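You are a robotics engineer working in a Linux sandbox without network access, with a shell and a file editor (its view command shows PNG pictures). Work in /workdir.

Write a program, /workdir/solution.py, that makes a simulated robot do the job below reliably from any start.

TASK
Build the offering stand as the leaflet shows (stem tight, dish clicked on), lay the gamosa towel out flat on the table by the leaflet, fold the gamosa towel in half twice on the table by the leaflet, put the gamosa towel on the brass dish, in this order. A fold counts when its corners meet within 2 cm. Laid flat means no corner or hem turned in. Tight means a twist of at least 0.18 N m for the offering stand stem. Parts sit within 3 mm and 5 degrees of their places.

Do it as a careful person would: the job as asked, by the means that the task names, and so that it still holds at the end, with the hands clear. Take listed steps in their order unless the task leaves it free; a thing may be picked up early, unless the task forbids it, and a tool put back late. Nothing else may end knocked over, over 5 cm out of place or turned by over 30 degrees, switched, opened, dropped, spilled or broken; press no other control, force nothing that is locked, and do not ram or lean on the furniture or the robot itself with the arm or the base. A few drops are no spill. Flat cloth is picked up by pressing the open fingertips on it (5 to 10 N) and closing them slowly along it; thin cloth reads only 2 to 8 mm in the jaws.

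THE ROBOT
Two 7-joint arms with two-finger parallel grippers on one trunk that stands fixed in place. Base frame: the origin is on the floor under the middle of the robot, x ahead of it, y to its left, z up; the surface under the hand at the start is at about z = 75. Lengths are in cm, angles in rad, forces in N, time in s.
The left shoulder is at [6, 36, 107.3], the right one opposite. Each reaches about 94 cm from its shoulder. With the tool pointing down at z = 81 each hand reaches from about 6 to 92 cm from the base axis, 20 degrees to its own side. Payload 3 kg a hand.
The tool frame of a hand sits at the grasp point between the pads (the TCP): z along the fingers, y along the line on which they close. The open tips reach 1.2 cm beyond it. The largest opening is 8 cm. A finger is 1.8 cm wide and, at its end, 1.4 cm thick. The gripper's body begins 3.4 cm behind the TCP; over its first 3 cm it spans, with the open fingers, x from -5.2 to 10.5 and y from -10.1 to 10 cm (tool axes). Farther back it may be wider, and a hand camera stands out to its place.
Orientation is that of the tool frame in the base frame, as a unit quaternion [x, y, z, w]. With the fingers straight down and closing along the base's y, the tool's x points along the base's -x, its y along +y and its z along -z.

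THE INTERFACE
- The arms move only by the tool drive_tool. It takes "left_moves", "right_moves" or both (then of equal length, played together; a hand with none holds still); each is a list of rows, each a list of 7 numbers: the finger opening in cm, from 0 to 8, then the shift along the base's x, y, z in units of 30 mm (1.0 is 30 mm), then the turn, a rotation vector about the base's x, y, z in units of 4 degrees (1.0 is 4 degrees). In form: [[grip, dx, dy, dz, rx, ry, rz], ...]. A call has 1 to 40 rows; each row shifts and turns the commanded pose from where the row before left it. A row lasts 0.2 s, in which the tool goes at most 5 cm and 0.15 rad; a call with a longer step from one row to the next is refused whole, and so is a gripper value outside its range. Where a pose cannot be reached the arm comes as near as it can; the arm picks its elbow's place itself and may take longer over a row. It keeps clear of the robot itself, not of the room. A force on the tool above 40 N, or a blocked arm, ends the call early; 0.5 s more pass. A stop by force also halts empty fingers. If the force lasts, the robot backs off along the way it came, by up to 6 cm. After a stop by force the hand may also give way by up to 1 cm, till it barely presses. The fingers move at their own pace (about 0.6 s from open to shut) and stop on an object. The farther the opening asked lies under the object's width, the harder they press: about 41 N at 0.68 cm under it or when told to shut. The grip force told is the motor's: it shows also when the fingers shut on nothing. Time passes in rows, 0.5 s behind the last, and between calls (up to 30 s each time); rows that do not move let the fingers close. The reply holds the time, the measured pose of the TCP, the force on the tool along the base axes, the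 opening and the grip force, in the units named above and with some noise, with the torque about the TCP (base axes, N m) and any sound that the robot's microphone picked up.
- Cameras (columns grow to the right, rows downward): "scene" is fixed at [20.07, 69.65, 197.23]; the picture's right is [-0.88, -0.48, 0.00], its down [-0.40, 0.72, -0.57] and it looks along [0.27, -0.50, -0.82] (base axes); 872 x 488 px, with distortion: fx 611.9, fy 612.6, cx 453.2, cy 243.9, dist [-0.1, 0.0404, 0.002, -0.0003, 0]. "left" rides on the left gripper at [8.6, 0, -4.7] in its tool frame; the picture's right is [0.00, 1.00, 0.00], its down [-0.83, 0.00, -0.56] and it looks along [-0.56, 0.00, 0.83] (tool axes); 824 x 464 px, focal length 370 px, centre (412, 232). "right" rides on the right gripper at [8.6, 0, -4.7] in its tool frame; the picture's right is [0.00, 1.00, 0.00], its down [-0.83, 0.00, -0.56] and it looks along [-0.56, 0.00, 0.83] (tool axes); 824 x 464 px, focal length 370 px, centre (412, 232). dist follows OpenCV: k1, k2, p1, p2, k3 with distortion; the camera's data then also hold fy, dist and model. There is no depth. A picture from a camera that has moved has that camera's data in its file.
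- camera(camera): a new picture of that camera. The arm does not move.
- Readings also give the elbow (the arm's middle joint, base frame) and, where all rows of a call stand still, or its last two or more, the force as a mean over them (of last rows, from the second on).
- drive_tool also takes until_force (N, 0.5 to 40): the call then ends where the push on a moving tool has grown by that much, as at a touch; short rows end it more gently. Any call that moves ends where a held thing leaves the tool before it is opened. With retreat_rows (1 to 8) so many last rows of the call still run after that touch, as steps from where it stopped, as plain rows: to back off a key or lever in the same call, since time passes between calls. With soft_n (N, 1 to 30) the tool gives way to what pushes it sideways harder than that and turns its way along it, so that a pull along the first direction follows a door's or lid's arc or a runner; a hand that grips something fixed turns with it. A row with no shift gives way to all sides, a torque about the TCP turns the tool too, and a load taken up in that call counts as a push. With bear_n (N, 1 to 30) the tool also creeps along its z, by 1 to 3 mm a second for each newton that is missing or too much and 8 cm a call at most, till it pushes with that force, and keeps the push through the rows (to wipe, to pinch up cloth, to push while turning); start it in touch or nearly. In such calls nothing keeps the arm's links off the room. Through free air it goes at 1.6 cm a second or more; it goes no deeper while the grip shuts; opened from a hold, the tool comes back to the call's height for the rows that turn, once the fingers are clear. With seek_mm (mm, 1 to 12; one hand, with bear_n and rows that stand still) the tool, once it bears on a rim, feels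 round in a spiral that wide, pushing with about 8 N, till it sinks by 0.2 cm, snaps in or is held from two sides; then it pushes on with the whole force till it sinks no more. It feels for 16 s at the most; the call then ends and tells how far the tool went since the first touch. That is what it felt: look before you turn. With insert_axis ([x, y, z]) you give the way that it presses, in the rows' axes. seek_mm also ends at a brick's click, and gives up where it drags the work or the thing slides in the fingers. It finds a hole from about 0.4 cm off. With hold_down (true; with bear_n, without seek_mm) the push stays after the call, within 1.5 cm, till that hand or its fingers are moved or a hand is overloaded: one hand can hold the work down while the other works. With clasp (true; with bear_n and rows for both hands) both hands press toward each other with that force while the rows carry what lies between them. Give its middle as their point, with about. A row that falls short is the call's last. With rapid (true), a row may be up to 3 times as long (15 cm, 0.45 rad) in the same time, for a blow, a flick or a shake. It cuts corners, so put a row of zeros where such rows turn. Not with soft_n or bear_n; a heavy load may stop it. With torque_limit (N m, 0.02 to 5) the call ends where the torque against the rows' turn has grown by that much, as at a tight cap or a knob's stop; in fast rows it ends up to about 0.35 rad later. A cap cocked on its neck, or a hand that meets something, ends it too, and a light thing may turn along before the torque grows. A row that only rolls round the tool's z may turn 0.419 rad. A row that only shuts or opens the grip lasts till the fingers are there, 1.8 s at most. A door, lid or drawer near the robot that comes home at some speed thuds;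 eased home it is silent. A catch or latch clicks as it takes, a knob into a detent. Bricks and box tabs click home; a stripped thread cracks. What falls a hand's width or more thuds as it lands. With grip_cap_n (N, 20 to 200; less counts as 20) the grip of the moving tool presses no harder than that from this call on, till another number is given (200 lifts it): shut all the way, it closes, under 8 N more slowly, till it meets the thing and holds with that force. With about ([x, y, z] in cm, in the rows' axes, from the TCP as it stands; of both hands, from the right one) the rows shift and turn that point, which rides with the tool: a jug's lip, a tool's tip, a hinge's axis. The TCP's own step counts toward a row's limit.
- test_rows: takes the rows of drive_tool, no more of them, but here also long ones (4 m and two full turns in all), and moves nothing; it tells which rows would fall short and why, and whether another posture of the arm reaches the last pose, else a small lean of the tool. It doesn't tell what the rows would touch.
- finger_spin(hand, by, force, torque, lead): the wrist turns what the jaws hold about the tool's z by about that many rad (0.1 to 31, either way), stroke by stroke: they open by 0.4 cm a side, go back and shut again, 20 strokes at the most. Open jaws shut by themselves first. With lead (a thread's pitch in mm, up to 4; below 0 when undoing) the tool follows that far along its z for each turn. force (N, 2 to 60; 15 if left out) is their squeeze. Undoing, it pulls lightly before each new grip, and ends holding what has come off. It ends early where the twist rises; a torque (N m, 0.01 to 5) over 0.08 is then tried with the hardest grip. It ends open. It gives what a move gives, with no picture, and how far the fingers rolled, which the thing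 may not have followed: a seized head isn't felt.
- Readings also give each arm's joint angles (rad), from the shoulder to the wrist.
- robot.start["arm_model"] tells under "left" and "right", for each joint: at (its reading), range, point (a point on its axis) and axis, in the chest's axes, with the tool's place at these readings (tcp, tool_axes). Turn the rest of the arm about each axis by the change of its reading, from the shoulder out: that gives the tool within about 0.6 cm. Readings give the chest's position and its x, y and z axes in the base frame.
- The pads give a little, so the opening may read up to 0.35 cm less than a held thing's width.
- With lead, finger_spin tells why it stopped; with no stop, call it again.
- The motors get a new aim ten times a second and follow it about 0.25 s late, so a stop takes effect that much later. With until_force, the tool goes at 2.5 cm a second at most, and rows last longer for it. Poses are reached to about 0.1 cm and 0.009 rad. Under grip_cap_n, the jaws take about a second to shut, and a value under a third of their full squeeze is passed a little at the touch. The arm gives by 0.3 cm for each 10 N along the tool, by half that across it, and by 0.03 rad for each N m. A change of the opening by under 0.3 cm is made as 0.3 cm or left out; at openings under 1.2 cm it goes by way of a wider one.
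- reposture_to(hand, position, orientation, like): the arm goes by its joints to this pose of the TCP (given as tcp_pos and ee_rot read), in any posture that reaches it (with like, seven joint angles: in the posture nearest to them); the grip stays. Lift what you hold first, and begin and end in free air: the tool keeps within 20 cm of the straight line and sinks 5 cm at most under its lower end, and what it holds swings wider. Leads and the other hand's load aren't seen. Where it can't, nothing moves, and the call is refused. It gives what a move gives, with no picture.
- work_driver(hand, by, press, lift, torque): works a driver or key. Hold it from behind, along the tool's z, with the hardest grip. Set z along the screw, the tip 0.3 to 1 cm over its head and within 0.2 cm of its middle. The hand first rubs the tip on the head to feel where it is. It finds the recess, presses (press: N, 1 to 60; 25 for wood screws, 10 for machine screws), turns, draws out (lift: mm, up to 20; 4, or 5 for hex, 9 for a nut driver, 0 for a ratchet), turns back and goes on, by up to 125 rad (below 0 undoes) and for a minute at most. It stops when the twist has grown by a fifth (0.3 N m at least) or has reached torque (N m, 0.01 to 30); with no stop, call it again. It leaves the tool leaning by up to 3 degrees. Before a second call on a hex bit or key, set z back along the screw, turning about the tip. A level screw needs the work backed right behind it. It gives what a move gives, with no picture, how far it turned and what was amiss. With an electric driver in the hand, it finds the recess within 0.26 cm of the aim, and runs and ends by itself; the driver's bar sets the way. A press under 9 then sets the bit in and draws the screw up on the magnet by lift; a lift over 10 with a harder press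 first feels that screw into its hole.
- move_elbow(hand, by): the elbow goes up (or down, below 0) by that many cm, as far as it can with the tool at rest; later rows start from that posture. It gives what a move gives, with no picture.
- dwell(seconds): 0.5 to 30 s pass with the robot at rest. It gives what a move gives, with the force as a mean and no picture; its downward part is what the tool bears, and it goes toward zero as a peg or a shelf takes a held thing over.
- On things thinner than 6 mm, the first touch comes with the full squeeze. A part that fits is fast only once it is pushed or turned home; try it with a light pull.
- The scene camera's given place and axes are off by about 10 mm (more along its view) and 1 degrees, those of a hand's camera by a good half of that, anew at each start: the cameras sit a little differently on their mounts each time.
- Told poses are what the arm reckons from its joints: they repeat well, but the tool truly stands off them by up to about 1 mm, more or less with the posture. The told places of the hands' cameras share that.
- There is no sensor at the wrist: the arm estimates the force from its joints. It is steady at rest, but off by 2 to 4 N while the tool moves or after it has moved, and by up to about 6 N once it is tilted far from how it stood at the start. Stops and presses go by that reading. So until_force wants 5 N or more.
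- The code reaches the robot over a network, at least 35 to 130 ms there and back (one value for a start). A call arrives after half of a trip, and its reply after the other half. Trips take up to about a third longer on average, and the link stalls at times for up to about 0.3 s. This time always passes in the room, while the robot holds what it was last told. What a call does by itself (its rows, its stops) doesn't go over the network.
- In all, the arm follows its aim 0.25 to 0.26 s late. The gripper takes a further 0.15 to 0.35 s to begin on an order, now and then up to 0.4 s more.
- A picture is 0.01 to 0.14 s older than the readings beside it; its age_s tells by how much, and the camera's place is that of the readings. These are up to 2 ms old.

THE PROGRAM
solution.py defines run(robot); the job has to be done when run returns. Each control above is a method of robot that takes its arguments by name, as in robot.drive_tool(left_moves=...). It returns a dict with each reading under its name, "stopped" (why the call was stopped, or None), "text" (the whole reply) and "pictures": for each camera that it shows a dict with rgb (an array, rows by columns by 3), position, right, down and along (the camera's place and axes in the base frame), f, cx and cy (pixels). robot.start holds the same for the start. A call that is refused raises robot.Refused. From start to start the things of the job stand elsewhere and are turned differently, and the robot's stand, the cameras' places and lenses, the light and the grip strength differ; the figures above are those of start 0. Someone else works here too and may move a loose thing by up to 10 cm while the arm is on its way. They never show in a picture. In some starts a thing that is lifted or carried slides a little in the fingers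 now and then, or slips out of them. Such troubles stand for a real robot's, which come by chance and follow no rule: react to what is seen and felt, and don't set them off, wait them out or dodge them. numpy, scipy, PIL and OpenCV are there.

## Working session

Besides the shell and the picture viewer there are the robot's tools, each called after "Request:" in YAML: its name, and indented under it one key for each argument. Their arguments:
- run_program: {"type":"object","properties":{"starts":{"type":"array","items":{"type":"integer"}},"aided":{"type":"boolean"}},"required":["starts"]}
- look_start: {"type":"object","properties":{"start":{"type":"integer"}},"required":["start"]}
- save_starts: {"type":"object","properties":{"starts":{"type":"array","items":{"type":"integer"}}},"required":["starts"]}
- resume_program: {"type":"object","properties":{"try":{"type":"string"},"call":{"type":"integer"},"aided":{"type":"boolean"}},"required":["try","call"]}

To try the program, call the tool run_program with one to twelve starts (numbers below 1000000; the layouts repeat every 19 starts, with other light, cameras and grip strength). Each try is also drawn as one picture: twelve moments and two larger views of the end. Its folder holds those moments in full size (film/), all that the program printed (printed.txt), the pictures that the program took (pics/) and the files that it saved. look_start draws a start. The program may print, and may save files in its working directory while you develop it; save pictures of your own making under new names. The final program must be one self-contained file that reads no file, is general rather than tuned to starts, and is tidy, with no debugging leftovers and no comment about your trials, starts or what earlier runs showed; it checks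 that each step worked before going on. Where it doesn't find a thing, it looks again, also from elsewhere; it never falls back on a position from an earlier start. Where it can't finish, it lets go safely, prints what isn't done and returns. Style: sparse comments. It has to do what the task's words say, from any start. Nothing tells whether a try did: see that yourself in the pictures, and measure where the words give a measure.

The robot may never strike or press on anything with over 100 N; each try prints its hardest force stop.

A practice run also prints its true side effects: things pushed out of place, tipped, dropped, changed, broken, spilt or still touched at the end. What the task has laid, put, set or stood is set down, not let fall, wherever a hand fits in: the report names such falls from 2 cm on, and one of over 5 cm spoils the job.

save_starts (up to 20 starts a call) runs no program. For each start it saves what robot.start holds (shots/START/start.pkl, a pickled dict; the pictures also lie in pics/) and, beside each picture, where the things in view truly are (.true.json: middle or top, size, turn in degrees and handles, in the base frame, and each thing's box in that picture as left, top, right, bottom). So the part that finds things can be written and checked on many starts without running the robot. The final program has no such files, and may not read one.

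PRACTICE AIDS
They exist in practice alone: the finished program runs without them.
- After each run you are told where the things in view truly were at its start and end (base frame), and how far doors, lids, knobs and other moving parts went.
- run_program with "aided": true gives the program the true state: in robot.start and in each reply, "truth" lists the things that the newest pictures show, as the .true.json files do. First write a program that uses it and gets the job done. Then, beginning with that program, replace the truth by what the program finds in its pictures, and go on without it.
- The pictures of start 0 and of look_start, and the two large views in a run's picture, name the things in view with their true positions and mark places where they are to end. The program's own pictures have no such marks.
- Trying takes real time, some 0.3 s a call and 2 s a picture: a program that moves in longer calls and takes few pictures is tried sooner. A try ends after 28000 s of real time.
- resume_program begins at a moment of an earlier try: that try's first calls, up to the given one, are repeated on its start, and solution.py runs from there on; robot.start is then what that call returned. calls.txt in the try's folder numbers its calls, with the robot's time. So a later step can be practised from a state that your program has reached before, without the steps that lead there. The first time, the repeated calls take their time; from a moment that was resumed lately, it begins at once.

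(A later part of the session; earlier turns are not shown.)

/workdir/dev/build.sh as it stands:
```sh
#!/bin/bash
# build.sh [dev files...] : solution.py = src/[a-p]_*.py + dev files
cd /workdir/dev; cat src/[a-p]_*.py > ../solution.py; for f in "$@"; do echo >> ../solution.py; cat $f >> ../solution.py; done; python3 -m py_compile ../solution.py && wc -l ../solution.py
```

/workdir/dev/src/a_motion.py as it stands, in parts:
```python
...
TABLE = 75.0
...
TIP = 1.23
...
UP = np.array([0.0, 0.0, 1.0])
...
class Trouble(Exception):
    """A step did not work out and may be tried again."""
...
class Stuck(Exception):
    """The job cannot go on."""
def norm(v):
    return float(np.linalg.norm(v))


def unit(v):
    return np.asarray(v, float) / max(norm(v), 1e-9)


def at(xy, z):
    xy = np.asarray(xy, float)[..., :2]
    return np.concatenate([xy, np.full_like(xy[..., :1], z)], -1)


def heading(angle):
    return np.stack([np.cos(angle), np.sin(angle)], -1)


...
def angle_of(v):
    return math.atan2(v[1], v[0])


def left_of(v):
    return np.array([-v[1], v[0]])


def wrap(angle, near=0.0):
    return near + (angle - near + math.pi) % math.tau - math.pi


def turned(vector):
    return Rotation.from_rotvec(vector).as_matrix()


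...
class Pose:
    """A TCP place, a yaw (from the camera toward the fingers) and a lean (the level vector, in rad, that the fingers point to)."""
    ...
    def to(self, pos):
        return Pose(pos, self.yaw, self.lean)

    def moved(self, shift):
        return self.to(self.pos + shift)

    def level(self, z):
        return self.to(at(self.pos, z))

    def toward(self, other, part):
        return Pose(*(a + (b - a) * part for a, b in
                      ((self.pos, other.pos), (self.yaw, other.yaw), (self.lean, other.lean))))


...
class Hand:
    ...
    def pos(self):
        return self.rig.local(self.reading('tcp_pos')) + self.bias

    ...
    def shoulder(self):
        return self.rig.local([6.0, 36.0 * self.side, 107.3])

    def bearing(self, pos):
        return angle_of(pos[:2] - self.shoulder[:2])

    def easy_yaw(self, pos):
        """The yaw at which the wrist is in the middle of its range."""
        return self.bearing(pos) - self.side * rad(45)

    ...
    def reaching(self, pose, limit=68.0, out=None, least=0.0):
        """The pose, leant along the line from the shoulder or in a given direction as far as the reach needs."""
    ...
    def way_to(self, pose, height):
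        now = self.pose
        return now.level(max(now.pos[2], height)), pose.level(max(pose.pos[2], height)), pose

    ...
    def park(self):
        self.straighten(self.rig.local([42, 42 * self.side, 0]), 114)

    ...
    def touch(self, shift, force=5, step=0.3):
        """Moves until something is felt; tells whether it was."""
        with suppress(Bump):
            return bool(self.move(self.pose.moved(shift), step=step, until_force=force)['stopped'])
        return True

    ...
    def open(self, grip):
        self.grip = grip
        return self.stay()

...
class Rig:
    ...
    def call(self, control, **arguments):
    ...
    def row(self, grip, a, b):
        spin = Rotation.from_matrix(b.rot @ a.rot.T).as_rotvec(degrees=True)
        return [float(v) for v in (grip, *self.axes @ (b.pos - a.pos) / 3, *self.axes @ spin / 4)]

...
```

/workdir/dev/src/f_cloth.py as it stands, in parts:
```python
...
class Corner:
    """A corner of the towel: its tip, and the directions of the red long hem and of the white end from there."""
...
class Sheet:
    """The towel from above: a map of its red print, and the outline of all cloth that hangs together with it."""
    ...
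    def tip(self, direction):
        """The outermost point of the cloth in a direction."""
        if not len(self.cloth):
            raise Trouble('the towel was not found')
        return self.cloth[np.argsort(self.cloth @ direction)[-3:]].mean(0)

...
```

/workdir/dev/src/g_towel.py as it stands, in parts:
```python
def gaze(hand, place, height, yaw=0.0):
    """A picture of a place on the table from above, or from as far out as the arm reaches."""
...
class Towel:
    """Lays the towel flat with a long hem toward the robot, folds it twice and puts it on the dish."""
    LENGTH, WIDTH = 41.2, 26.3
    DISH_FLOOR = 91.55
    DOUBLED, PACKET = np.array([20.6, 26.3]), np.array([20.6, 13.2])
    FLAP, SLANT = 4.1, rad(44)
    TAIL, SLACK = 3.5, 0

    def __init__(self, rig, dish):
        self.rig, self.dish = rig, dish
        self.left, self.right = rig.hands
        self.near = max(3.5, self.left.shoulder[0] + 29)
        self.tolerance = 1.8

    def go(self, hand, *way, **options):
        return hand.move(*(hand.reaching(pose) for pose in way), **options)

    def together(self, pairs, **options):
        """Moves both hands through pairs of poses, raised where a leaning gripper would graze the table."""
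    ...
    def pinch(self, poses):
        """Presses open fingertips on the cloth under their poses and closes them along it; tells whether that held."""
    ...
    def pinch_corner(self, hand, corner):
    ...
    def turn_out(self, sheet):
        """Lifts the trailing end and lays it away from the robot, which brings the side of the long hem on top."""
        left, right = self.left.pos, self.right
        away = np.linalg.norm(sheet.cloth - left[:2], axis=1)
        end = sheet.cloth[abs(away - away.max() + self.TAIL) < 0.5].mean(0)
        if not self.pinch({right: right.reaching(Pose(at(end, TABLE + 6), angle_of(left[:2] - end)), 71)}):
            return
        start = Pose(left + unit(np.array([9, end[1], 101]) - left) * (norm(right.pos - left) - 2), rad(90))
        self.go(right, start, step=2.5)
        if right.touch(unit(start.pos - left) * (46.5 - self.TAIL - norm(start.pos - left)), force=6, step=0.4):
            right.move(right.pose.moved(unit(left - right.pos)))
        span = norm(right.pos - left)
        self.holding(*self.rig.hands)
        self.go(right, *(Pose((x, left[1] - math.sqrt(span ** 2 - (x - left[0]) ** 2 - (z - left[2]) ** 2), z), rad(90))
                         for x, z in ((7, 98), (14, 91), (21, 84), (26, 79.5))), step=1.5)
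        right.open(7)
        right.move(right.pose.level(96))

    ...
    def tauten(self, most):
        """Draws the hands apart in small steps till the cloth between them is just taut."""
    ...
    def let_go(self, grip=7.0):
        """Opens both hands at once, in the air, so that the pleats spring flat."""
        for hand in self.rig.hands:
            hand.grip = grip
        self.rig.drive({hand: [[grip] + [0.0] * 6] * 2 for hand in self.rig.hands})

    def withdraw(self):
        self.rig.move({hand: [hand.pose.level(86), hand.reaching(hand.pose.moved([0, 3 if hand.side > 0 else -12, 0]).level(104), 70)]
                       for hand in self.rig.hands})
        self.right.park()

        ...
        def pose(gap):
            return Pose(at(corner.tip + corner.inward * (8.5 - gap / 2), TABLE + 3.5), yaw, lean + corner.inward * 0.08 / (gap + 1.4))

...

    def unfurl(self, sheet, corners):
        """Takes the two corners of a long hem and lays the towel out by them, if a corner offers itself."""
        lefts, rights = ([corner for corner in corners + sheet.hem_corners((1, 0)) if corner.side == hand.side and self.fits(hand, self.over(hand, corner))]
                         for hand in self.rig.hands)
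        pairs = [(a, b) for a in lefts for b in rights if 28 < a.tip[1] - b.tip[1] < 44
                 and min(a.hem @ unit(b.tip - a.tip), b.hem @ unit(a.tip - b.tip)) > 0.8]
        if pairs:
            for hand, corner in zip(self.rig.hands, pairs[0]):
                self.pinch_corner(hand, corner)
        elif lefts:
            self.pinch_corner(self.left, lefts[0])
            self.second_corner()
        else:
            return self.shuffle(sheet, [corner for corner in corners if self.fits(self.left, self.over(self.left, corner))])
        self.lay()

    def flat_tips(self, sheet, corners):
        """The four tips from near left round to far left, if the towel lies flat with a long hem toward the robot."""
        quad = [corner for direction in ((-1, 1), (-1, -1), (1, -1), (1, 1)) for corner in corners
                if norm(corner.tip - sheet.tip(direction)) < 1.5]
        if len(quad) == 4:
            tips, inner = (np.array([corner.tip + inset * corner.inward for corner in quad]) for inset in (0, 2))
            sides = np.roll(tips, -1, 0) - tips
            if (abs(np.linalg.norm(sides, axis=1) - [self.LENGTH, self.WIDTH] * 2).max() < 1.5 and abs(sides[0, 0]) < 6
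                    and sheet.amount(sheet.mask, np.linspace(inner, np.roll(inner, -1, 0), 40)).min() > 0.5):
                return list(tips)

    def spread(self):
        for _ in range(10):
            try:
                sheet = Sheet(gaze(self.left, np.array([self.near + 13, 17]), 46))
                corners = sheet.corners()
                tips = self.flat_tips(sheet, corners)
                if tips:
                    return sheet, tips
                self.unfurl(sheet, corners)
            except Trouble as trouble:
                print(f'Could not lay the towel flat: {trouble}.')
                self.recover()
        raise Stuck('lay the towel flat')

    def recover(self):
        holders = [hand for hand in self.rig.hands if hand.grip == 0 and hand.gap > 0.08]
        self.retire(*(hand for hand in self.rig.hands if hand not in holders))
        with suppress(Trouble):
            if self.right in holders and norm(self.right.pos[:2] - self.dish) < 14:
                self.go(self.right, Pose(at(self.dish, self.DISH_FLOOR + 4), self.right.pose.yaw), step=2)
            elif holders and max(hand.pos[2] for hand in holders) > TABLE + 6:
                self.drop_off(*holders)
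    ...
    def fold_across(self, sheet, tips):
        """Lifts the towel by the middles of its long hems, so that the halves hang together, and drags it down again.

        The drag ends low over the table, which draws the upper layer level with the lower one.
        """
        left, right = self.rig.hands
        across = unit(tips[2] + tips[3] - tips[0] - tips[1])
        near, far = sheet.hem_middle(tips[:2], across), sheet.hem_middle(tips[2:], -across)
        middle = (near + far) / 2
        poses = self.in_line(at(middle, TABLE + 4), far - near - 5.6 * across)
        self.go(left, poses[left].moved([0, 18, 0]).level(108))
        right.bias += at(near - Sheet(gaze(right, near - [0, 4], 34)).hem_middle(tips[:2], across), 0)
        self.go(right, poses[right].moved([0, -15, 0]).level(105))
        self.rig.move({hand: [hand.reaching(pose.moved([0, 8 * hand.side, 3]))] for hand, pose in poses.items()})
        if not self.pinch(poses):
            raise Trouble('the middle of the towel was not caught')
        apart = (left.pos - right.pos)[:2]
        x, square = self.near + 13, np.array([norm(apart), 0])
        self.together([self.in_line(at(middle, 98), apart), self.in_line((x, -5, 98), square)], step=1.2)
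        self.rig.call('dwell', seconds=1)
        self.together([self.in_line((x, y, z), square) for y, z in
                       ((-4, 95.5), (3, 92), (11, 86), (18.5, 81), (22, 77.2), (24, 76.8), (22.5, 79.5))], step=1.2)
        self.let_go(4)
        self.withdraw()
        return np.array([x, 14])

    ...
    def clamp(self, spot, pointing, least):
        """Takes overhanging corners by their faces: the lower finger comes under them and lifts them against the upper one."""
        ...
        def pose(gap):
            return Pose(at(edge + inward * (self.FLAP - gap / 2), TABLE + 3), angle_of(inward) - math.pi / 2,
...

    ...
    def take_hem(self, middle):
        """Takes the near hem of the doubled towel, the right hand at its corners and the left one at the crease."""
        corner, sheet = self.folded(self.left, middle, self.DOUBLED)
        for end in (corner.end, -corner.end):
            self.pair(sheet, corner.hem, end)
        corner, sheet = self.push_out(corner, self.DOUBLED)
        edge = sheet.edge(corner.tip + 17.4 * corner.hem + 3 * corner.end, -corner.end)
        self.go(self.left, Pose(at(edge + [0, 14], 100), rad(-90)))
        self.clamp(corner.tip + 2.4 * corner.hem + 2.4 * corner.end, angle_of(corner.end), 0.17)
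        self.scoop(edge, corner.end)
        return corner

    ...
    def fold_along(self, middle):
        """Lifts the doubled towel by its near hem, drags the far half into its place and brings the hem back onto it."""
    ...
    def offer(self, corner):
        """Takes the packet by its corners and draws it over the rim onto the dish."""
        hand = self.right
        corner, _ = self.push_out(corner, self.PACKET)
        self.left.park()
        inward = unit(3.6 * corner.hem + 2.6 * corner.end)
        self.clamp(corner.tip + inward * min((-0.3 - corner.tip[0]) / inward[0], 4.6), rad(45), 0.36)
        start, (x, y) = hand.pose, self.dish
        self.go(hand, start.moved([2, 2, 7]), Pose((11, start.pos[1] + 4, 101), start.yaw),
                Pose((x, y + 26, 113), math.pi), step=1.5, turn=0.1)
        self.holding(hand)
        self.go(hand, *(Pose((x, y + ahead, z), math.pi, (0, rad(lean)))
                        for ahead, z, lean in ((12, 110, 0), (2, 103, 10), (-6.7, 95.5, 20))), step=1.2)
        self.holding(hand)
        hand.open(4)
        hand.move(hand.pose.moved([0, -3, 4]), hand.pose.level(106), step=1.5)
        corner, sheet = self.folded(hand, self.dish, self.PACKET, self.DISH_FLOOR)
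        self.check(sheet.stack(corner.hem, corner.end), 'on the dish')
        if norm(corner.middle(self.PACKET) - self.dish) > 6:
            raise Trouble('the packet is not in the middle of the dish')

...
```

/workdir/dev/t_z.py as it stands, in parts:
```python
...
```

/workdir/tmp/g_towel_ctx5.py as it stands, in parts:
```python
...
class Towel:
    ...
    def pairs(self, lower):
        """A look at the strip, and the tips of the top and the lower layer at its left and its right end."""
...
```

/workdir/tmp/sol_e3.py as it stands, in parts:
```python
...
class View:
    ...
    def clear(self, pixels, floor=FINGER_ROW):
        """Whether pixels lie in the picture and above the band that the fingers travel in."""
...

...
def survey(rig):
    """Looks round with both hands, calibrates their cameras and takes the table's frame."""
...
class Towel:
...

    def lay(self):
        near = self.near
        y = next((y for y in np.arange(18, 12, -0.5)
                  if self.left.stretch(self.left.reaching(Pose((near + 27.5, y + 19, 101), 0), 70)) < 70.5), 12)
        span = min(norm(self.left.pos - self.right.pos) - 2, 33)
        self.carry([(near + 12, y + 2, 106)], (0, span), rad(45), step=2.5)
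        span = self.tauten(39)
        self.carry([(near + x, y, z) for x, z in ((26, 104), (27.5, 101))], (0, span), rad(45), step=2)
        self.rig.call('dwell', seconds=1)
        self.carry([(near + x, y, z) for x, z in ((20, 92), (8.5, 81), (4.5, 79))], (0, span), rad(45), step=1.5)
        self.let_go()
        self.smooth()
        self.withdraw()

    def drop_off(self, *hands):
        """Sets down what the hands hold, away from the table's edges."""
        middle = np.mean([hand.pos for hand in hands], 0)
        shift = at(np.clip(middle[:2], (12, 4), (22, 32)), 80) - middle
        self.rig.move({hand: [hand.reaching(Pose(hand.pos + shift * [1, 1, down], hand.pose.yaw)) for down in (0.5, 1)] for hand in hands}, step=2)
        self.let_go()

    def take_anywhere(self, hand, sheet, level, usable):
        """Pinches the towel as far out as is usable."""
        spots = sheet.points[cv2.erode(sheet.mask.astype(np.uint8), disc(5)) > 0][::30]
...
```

View /workdir/tmp/a.png

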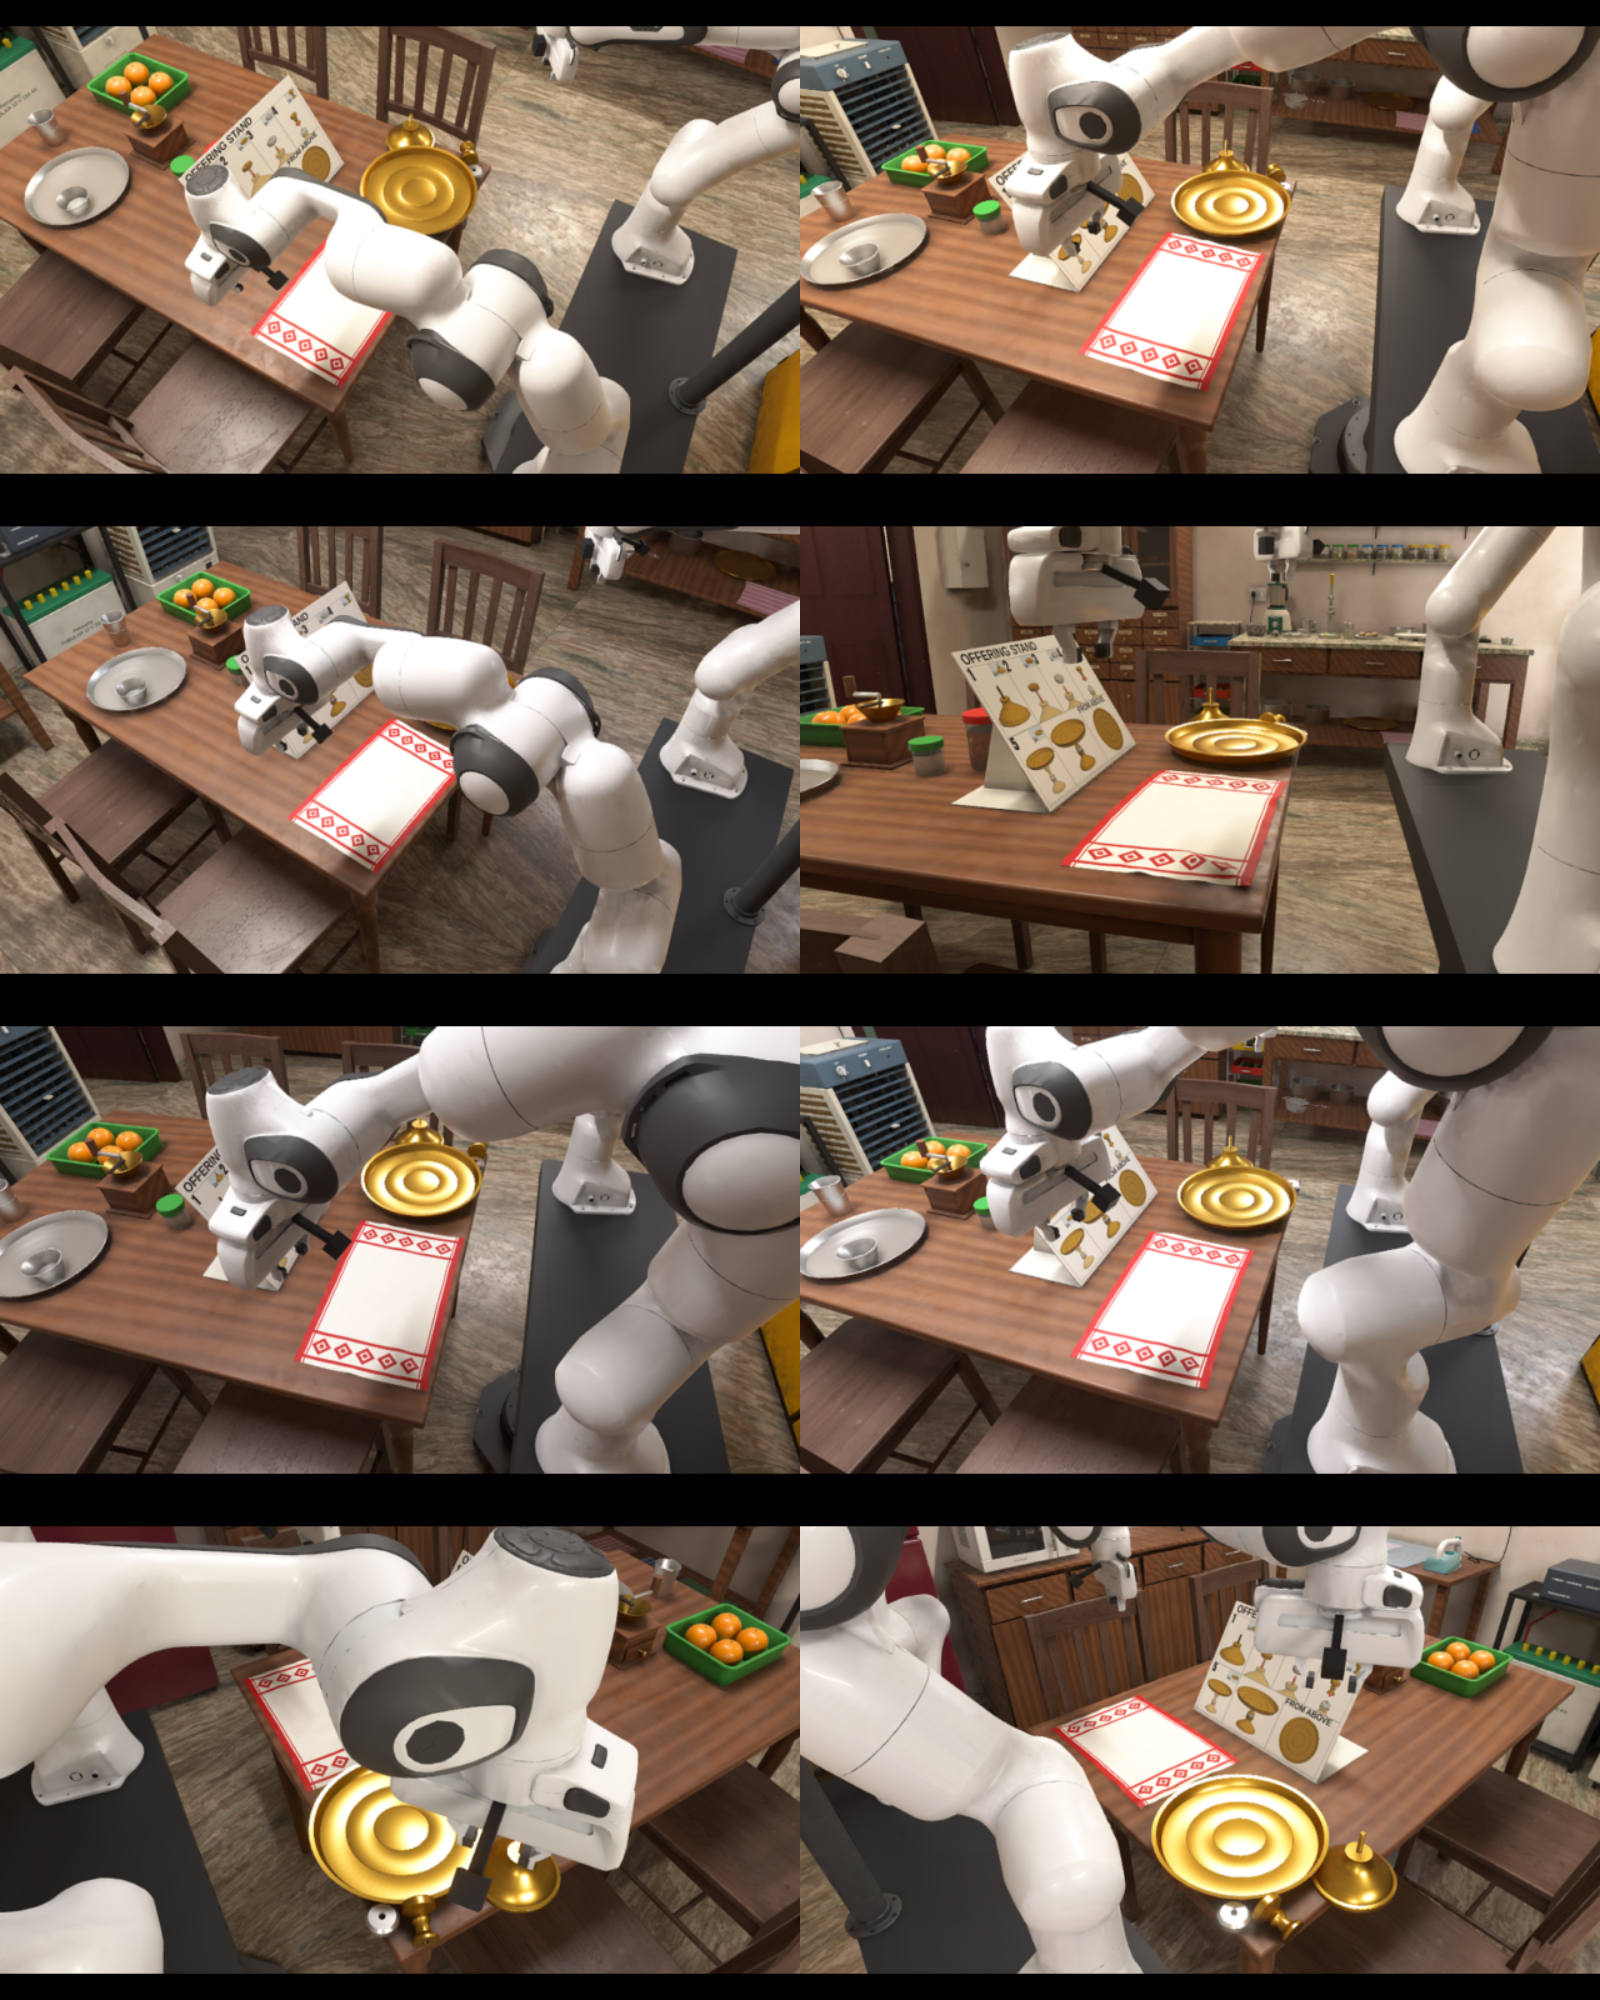

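```bash
cd /workdir/dev; for s in 135 137 143 149; do echo == $s; sed -n '/fold_across/,$p' ../runs/118_start$s/printed.txt | cut -c1-330 | head -9; done; ST=.1 python3 t_z.py 5 -9,-2,34,32,75.3 118/135:56,57,58,59,60 118/137:50,51,53,54 118/143:44
```

```text
== 135
 W448 57 fold_across 2.5,5.4,75.1 3.6,4.9,75.1 30.3,5.0,75.7 29.2,5.6,75.5 0.52 76.6  PAIRS 1.2 1.3 tc3.8,4.8@90:1.0 out2.7,5.1 top3.8,5.1 chk1.1 out30.1,5.0 top30.1,5.0 chk0.8 tc-1.8,5.9@63:1.0 tc-1.9,5.8@63:1.0 tc-2.0,5.8@63:1.0 tc-2.0,5.8@63:1.0 Starting over with the towel: the towel did not slide to the edge.
<21.4,-6.6R1.0> CAP

END real 3300 cpu 24 drive_ 381/3051s camera 69/107s repost 10/54s test_r 19/14s dwell 7/51s robot 925
== 137
 W379 48 fold_across 2.3,5.9,75.1 3.1,5.0,75.1 29.7,4.9,75.8 28.7,5.5,75.2 0.53 76.9  PAIRS 1.2 1.3 tc3.4,5.1@90:1.0 out2.6,5.2 top3.4,5.2 chk1.0 out29.8,4.9 top29.8,5.0 chk1.1 tc-3.6,5.6@59:1.0 
 W388 49 push_out -3.5,6.6,73.3 -3.6,5.5,74.0 19.0,-8.1,75.7 18.5,-7.1,75.2 0.51 76.9  PAIRS 1.2 1.3 c0.28 l0.38 A[ 1.4 -2.3] D[ 2.3 -2.3] out3.9,0.7 top4.2,1.6 tc4.1,0.1@92:1.0 chk1.4 
 W418 52 packet 3.5,0.7,75.2 4.0,0.1,75.2 4.3,0.9,75.1 4.1,1.7,75.2 0.27 76.9  SPREAD 1.6/1.6 tc-4.4,4.9@65:1.0 
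 W425 53 push_out -4.3,5.8,73.6 -4.1,5.0,73.8 -3.1,5.5,73.2 -3.2,6.3,73.5 0.27 76.9  SPREAD 1.6/1.6 c0.43 tc24.3,-41.1@115:1.0 out23.6,-41.2 top24.2,-40.9 chk0.7 
 W439 56 offer 23.1,-40.7,91.8 23.9,-41.0,91.9 23.6,-40.1,91.7 23.1,-39.8,91.7 0.27 93.6  SPREAD 1.4/1.5 
END real 3014 cpu 19 drive_ 344/2786s camera 66/101s repost 10/55s test_r 19/12s dwell 6/41s robot 813
== 143
 W282 36 fold_across 30.2,4.7,75.1 28.9,5.4,75.1 2.4,5.4,75.1 3.6,4.9,75.3 0.52 76.7  PAIRS 1.3 1.5 tc3.8,5.0@90:1.0 out2.6,5.1 top3.8,5.1 chk1.4 out29.2,5.1 top29.2,5.1 chk0.5 tc-3.6,5.6@58:1.0 
 W291 37 push_out 18.8,-8.7,75.1 18.1,-7.5,75.1 -3.6,6.5,72.8 -3.4,5.6,74.1 0.51 76.9  PAIRS 1.4 1.6 c0.26 
  !call 304 the arm met something [('l', [8.2, 18.7, 76.4], 1.41)] []
l0.58 A[ 1.5 -2.5] D[ 2.1 -2.4] out4.2,0.6 top4.7,1.2 tc4.7,-0.1@95:1.0 chk1.3 
 W322 42 packet 4.5,0.7,75.1 4.4,1.4,75.2 3.8,0.3,75.1 4.3,0.2,75.4 0.26 77.0  SPREAD 1.3/1.3 tc-4.3,4.9@64:1.0 
 W329 42 push_out -3.4,5.5,73.3 -3.4,6.2,73.8 -4.4,5.4,73.5 -4.1,5.1,74.0 0.27 76.8  SPREAD 1.3/1.3 c0.42 
  !call 337 a pose was out of reach [('r', [0.6, 8.0, 80.7], 0.42)] ["right hand out of reach, approached as far as the arm can: row 3 (row 3: the arm would meet the robot's body; short by 0.6 cm and 0.0 rad)"]
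Starting over with the towel: a pose was out of reach.
<> p0.22 
== 149
 W289 39 fold_across 30.4,4.9,75.4 29.1,5.3,75.1 2.9,5.1,75.1 3.7,4.8,75.7 0.52 76.6  PAIRS 1.0 1.4 tc3.9,4.7@90:1.0 out2.9,4.9 top3.9,4.9 chk1.0 out29.6,4.9 top29.6,4.9 chk0.8 tc-3.9,5.7@56:1.0 
 W298 40 push_out 18.2,-9.0,75.5 17.4,-7.9,75.1 -3.6,6.6,72.6 -3.5,6.0,73.5 0.51 76.6  PAIRS 1.1 1.4 c0.29 l0.68 A[ 0.9 -2.7] D[ 1.2 -2.9] out4.2,0.0 top4.7,0.9 tc4.0,-0.4@92:1.0 chk1.4 
 W329 45 packet 5.1,-0.1,75.1 4.7,0.8,75.2 3.6,0.2,75.1 3.9,-0.3,75.6 0.27 76.8  SPREAD 1.5/1.5 tc-4.8,5.1@62:1.0 
 W336 45 push_out -3.2,4.9,73.4 -3.2,5.9,73.7 -4.2,5.9,73.0 -4.3,5.3,73.6 0.27 76.9  SPREAD 1.4/1.5 c0.43 tc22.2,-41.6@112:1.0 out21.8,-41.7 top22.2,-41.6 chk0.5 
 W350 48 offer 22.4,-40.7,91.7 21.9,-40.3,91.7 21.4,-41.2,91.7 22.0,-41.4,92.5 0.27 93.5  SPREAD 1.1/1.4 
END real 2625 cpu 16 drive_ 267/2414s camera 58/92s repost 9/56s test_r 18/15s dwell 4/31s robot 669
```

View /workdir/tmp/a.png

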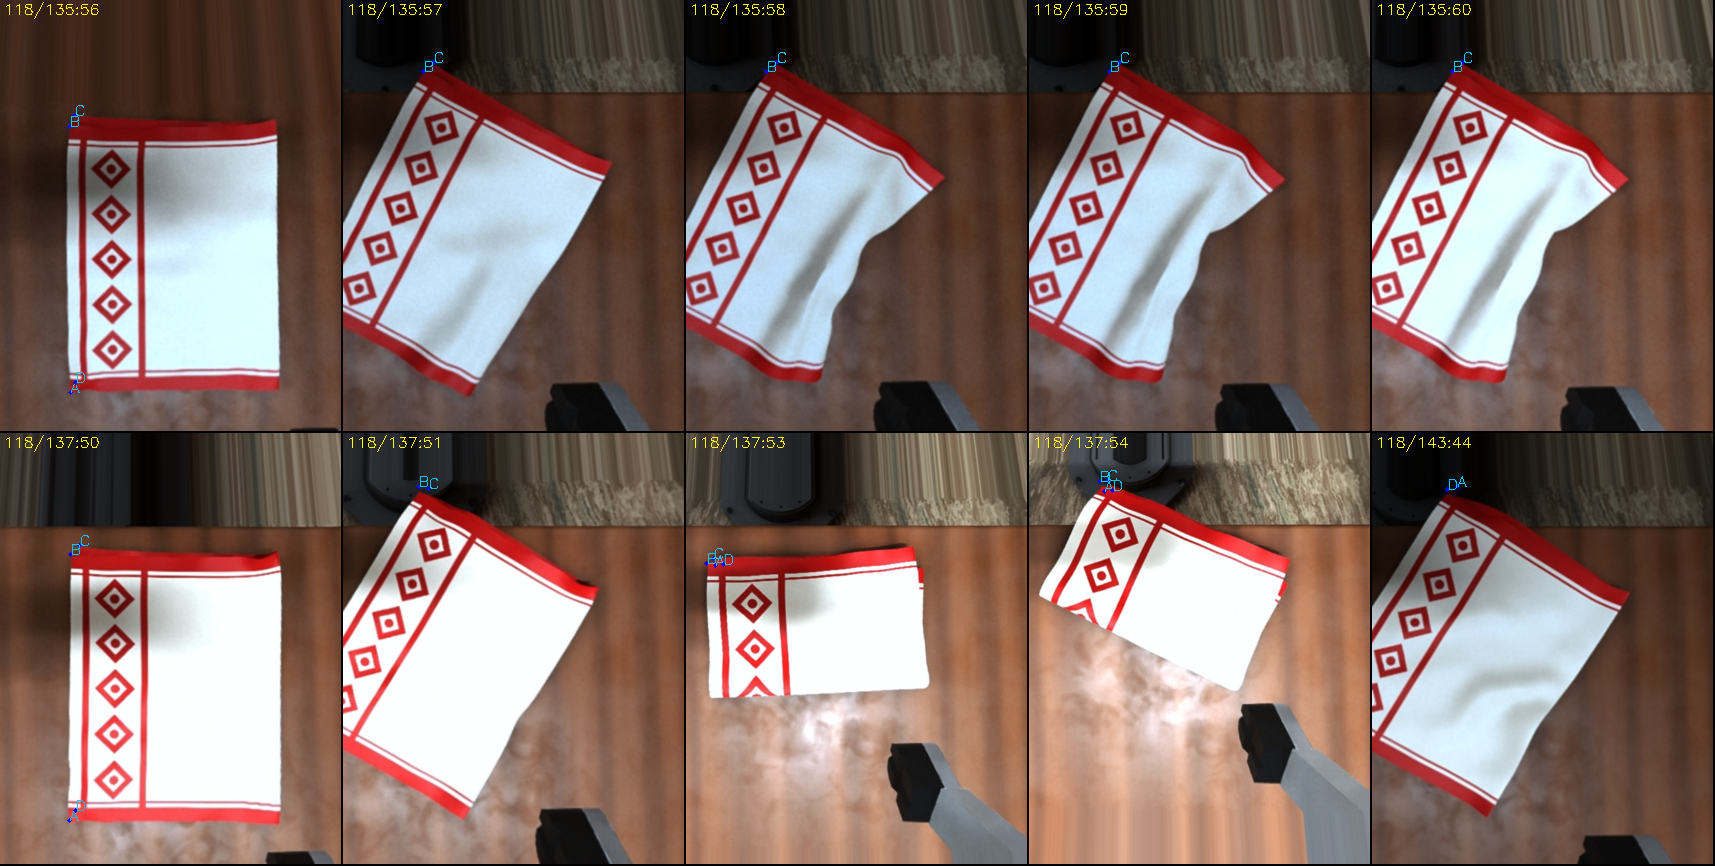

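```bash
cd /workdir/dev; cp src/g_towel.py ../tmp/g_towel_119.py; cat > sub.py <<'E'
import re
def sub(name, new, s):
    m=re.search(r'    def %s\(.*?(?=\n    def |\n\n\n|\Z)'%name, s, re.S); assert m, name
    return s[:m.start()]+new.strip('\n')+'\n'+s[m.end():] if new else s[:m.start()]+s[m.end()+1:]
def rep(s, a, b):
    assert s.count(a) == 1, (s.count(a), a)
    return s.replace(a, b)
E
python3 - <<'E'
from sub import *
p='src/g_towel.py'; s=open(p).read()
s=rep(s,"    TAIL, SLACK = 3.5, 0\n","")
s=rep(s,"        self.near = max(3.5, self.left.shoulder[0] + 29)\n","        self.middle = np.array([max(16.5, self.left.shoulder[0] + 42), min(17, self.right.shoulder[1] + 74)])\n")
s=sub('over','''
    def square_on(self, hand, spot, yaw):
        """A pose with both fingertips on the table at a spot; any lean for the reach is across their line."""
        return hand.reaching(Pose(at(spot, TABLE + TIP), yaw), 70.5, heading(yaw) * np.sign(math.cos(yaw - hand.bearing(spot))))

    def over(self, hand, corner, inset=3.5, height=6):
        spot = corner.tip + inset * corner.inward
        easy = hand.easy_yaw(spot)
        return self.square_on(hand, spot, easy + np.clip(wrap(angle_of(corner.inward) - easy), -rad(158), rad(158))).level(TABLE + height)
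''',s)
s=rep(s,'''        end = sheet.cloth[abs(away - away.max() + self.TAIL) < 0.5].mean(0)
        if not self.pinch({right: right.reaching(Pose(at(end, TABLE + 6), angle_of(left[:2] - end)), 71)}):
            return
''','''        end = sheet.cloth[abs(away - away.max() + 4) < 0.5].mean(0)
        poses = [self.square_on(right, end, yaw) for yaw in np.linspace(angle_of(left[:2] - end), right.bearing(end), 5)]
        if not self.pinch({right: min(poses, key=lambda pose: max(norm(pose.lean), rad(15))).level(TABLE + 6)}):
            return
''')
s=rep(s,"(46.5 - self.TAIL - norm(start.pos - left))","(42.5 - norm(start.pos - left))")
s=sub('stroke','',s)
s=sub('slide','''
    def drag(self, strokes, grip, turn=0.0):
        """Presses fingertips on the cloth and draws it along; each hand has a start and an end on the table."""
        ways = {}
        for hand, (start, end) in strokes.items():
            poses = [self.square_on(hand, spot, hand.bearing(end) + part * turn) for spot, part in ((start, -0.5), (end, 0.5))]
            lean = max(norm(pose.lean) for pose in poses)
            ways[hand] = [Pose(pose.pos, pose.yaw, lean * heading(pose.yaw)) for pose in poses]
            hand.grip = grip
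        self.rig.move({hand: [hand.reaching(pose, 70.5) for pose in hand.way_to(first.level(TABLE + 3.5), 83)] for hand, (first, _) in ways.items()})
        for hand in ways:
            hand.touch(-4 * UP, force=6, step=0.4)
        self.rig.move({hand: [last.level(hand.pos[2])] for hand, (_, last) in ways.items()}, step=0.6, turn=0.04, bear_n=7)
''',s)
s=sub('landing','',s)
s=sub('lay','''
    def lay(self):
        """Lays the towel down till the held hem is past the table's edge, where its pleats fall open, and slides it back."""
        hands, y = self.rig.hands, self.middle[1] + 1
        far = next((x for x in np.arange(34.5, 24, -1.5)
                    if all(norm(hand.reaching(Pose((x, y + 19 * hand.side, 101), 0), 70).lean) < rad(44) for hand in hands)), 24)
        self.carry([(self.middle[0], y + 2, 106)], min(norm(self.left.pos - self.right.pos) - 2, 33), step=2.5)
        span = self.tauten(39) - 0.6
        self.carry([(far - 1.5, y, 104), (far, y, 101.3)], span, step=2)
        self.rig.call('dwell', seconds=1)
        self.carry([(far - part * (far + 4), y, z) for part, z in ((0.2, 99.3), (0.84, 80.5), (1, 78.5))], span, step=1.5)
        self.let_go()
        self.drag({hand: (np.array([12.5, y + 14 * hand.side]), self.middle + [8, 1 + 14.3 * hand.side]) for hand in hands}, 4.4)
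        self.withdraw()

    def smooth(self, tips):
        """Presses the two near corners flat and draws the hem between them straight."""
        along = unit(tips[0] - tips[1])
        pull = (self.LENGTH - norm(tips[0] - tips[1])) / 2 + 0.5
        spots = {hand: tip - 2.3 * (left_of(along) + hand.side * along) for hand, tip in zip(self.rig.hands, tips)}
        self.drag({hand: (spot, spot + hand.side * pull * along) for hand, spot in spots.items()}, 0)
        self.withdraw()
''',s)
s=sub('carry','''
    def carry(self, middles, span, **options):
        """Moves the hands side by side along a way of their middle, their cameras turned outward."""
        self.together([{hand: hand.reaching(Pose(middle + [0, hand.side * span / 2, 0], -hand.side * rad(45)), 70, least=23)
                        for hand in self.rig.hands} for middle in np.array(middles)], **options)
''',s)
s=rep(s,"    def unfurl(self, sheet, corners):","    def unfurl(self, sheet, corners, afresh):")
s=rep(s,'''        if pairs:
            for hand, corner in zip(self.rig.hands, pairs[0]):
                self.pinch_corner(hand, corner)
        elif lefts:
            self.pinch_corner(self.left, lefts[0])
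''','''        if pairs and not afresh:
            for hand, corner in zip(self.rig.hands, pairs[0]):
                self.pinch_corner(hand, corner)
        elif lefts:
            self.pinch_corner(self.left, max(lefts, key=lambda corner: corner.tip[0]) if pairs else lefts[0])
''')
s=sub('spread','''
    def spread(self):
        smoothed = False
        for attempt in range(1, 15):
            try:
                sheet = Sheet(gaze(self.left, self.middle, 46))
                corners = sheet.corners()
                tips = self.flat_tips(sheet, corners)
                miss = self.LENGTH - norm(tips[0] - tips[1]) if tips else math.inf
                if miss < (1.2 if smoothed else 0.5):
                    return sheet, tips
                smoothed = bool(tips) and not smoothed
                if smoothed:
                    self.smooth(tips)
                else:
                    self.unfurl(sheet, corners, attempt % 4 == 0)
            except Trouble as trouble:
                print(f'Could not lay the towel flat: {trouble}.')
                self.recover()
        raise Stuck('lay the towel flat')
''',s)
s=rep(s,'''            if (abs(np.linalg.norm(sides, axis=1) - [self.LENGTH, self.WIDTH] * 2).max() < 1.5 and abs(sides[0, 0]) < 6
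''','''            if ((abs(np.linalg.norm(sides, axis=1) - [self.LENGTH, self.WIDTH] * 2) < [3.5, 1.5, 1.5, 1.5]).all() and abs(sides[0, 0]) < 6
''')
s=rep(s,"x, square = self.near + 13, np.array([norm(apart), 0])","x, square = self.middle[0], np.array([norm(apart), 0])")
s=sub('push_out','''
    def draw_out(self, corner):
        """Draws the doubled towel round till its near corners stand out over the table's edge."""
        for _ in range(3):
            turn = rad(60) - angle_of(corner.hem)
            spin, arm = turned(UP * turn)[:2, :2], 8 * corner.hem + 16 * corner.end
            goal = np.array([-4, corner.tip[1]])
            self.drag({self.left: (corner.tip + arm, goal + spin @ arm)}, 8, turn)
            self.left.move(self.left.pose.moved(6 * UP))
            corner, sheet = self.folded(self.left, goal + spin @ (corner.middle(self.DOUBLED) - corner.tip), self.DOUBLED)
            if -5 < corner.tip[0] < -3.2:
                return corner, sheet
        raise Trouble('the towel did not slide to the edge')

    def push_out(self, corner):
        """Pushes the packet by its long crease, turning it, till its corners stand out over the table's edge."""
        hand, size = self.left, self.PACKET
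        for _ in range(4):
            middle, behind, turn = corner.middle(size), corner.end, rad(60) - angle_of(corner.hem)
            spin = turned(UP * turn)[:2, :2]
            way = heading(angle_of(behind) + turn / 2)
            shift = -way * max((middle + spin @ (corner.tip - middle))[0] + 4.5, 0) / way[0]
            lever = (size @ size / 14 * turn - size[1] / 2 * shift @ left_of(spin @ behind + behind) / 2) / (norm(shift) + 0.1)
            finger = middle + size[1] / 2 * behind + np.clip(lever, -5.5, 5.5) * left_of(behind)
            start = Pose(at(finger + 2.5 * behind, TABLE + 3), angle_of(behind))
            hand.grip = 6
            self.go(hand, *hand.way_to(start, 83))
            hand.touch(-3 * UP)
            z = hand.pos[2] + 0.2
            self.go(hand, start.level(z), start.to(at(finger + 0.5 * behind, z)),
                    Pose(at(middle + shift + spin @ (finger - middle), z), start.yaw + turn), step=0.5, turn=0.04)
            hand.move(hand.pose.moved(at(behind, 6)))
            corner, _ = self.folded(hand, middle + shift, size)
            if corner.tip[0] < -3.5:
                return corner
        raise Trouble('the packet did not slide to the edge')
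''',s)
s=rep(s,"corner, sheet = self.push_out(corner, self.DOUBLED)","corner, sheet = self.draw_out(corner)")
s=rep(s,"corner, _ = self.push_out(corner, self.PACKET)","corner = self.push_out(corner)")
open(p,'w').write(s)
E
grep -n "self.near\|\.carry(" src/g_towel.py
cat > x_scan.py <<'E'
import re
np.set_printoptions(precision=1, suppress=True)
def run(robot):
    rig = Rig(robot); survey(rig)
    for h in rig.hands: h.park()
    print(rig.origin[:2].round())
    real = dict(rig.state); yaws = [h.yaw for h in rig.hands]; t = Towel(rig, np.array([24., -29.5])); L, R = rig.hands
    cur = {h: h.pose for h in rig.hands}; home = dict(cur); way = []; true_can = Rig.call
    Hand.pose = property(lambda h: cur[h]); Hand.pos = property(lambda h: cur[h].pos); Hand.rot = property(lambda h: cur[h].rot); Hand.gap = 0.5
    def move(self, ways, *a, **k):
        import inspect
        by = [f.function for f in inspect.stack()[1:6] if f.function not in ('move', 'go', 'together', 'carry', 'sling', '<listcomp>')][0]
        for goals in zip(*ways.values()):
            new = dict(cur); new.update(zip(ways, goals))
            if any(norm(new[h].pos - cur[h].pos) > 1.2 or abs(new[h].yaw - cur[h].yaw) > .1 for h in cur):
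                n = max(math.ceil(max(abs(new[h].yaw - cur[h].yaw) + norm(new[h].lean - cur[h].lean) for h in cur) / 1.3), 1)
                for i in range(n): way.append((by, {h: cur[h].toward(new[h], (i + 1) / n) for h in cur}))
            cur.update(new)
        return {'stopped': None}
    Rig.move = move; Rig.drive = lambda *a, **k: {'stopped': None}
    Hand.touch = lambda h, shift, **k: h.move(h.pose.level(TABLE + TIP)); Hand.look = lambda h: None
    Hand.park = lambda h: h.move(home[h]); Rig.call = lambda s, c, **k: true_can(s, c, **k) if c == 'test_rows' else None
    Towel.check = Towel.pair = lambda *a: None; Towel.tauten = lambda *a: 37
    class Fake:
        def __init__(s, *a): pass
        def hem_middle(s, tips, inward): return np.mean(tips, 0)
        def edge(s, p, d): return p + 3 * d
        def stack(s, *a): return np.array([4.2, .5]), np.array([4.5, 1.])
    globals()['Sheet'] = Fake
    C = lambda x, y, a: Corner(np.array([x, y]), heading(rad(a)), heading(rad(a - 90)))
    def folded(self, hand, middle, size, level=TABLE):
        gaze(hand, middle - [2, 3], level - TABLE + 17 + 0.7 * size[1]); return seq.pop(0), Fake()
    Towel.folded = folded
    def test(name, f):
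        cur.update(home); way.clear()
        try: f()
        except Trouble as e: print(name, 'trouble', e)
        ws = way[:40]; prev = [home] + [w for _, w in ws]
        try: text = true_can(rig, 'test_rows', **{h.name + '_moves': [rig.row(8, a[h], b[h]) for a, b in zip(prev, prev[1:])] for h in rig.hands})['text']
        except Trouble as e: text = 'fall short ' + str(e)
        if 'fall short' not in text: return print(name, 'ok', len(way), end='; ')
        rows = sorted({int(n) for n in re.findall(r'\(row (\d+):', text)})
        print('\n' + name, re.sub(r'; short by|\(1 is at the shoulder\)|the arm would', '', ' '.join(re.findall(r'(?:left|right)[^\n]*\(row[^\n]*', text)) or text)[:330],
              [(n, ws[n - 1][0], ws[n - 1][1][L].pos, ws[n - 1][1][R].pos) for n in rows[:2]])
    mx, my = t.middle; tips = [t.middle + v for v in ((-13.1, 20.6), (-13.1, -20.6), (13.1, -20.6), (13.1, 20.6))]
    def lay():
        L.move(t.over(L, Corner(tips[0], -heading(rad(90)), heading(0))).level(95)); R.move(t.over(R, Corner(tips[1], heading(rad(90)), heading(0))).level(95)); t.lay()
    test('lay', lay); test('smooth', lambda: (gaze(L, t.middle, 46), t.smooth(tips)))
    test('across', lambda: (gaze(L, t.middle, 46), t.fold_across(Fake(), tips)))
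    seq = [C(mx - 12.8, 5, 90), C(-4, 5, 60), C(4.2, 0, 92)]
    test('along', lambda: t.fold_along(np.array([mx, 14])))
    seq[:] = [C(-4.4, 5, 63), C(23, -41, 112)]
    test('offer', lambda: t.offer(C(4.2, 0, 92)))
    SCAN(locals())
def SCAN(v):
    t, R, test = v['t'], v['R'], v['test']
    for y in (7.5,):
        for az in (15, 30, 60, 75):
            def f():
                t.clamp(np.array([-.3, y]), rad(az), 0); s = R.pose
                t.go(R, s.moved([2, 2, 7]), Pose((11, s.pos[1] + 4, 101), s.yaw), Pose((24, -3.5, 113), math.pi))
            test('az%d' % az, f)
E
./build.sh x_scan.py
```

```text
187:        self.carry([(self.middle[0], y + 2, 106)], min(norm(self.left.pos - self.right.pos) - 2, 33), step=2.5)
189:        self.carry([(far - 1.5, y, 104), (far, y, 101.3)], span, step=2)
191:        self.carry([(far - part * (far + 4), y, z) for part, z in ((0.2, 99.3), (0.84, 80.5), (1, 78.5))], span, step=1.5)
1747 ../solution.py
```

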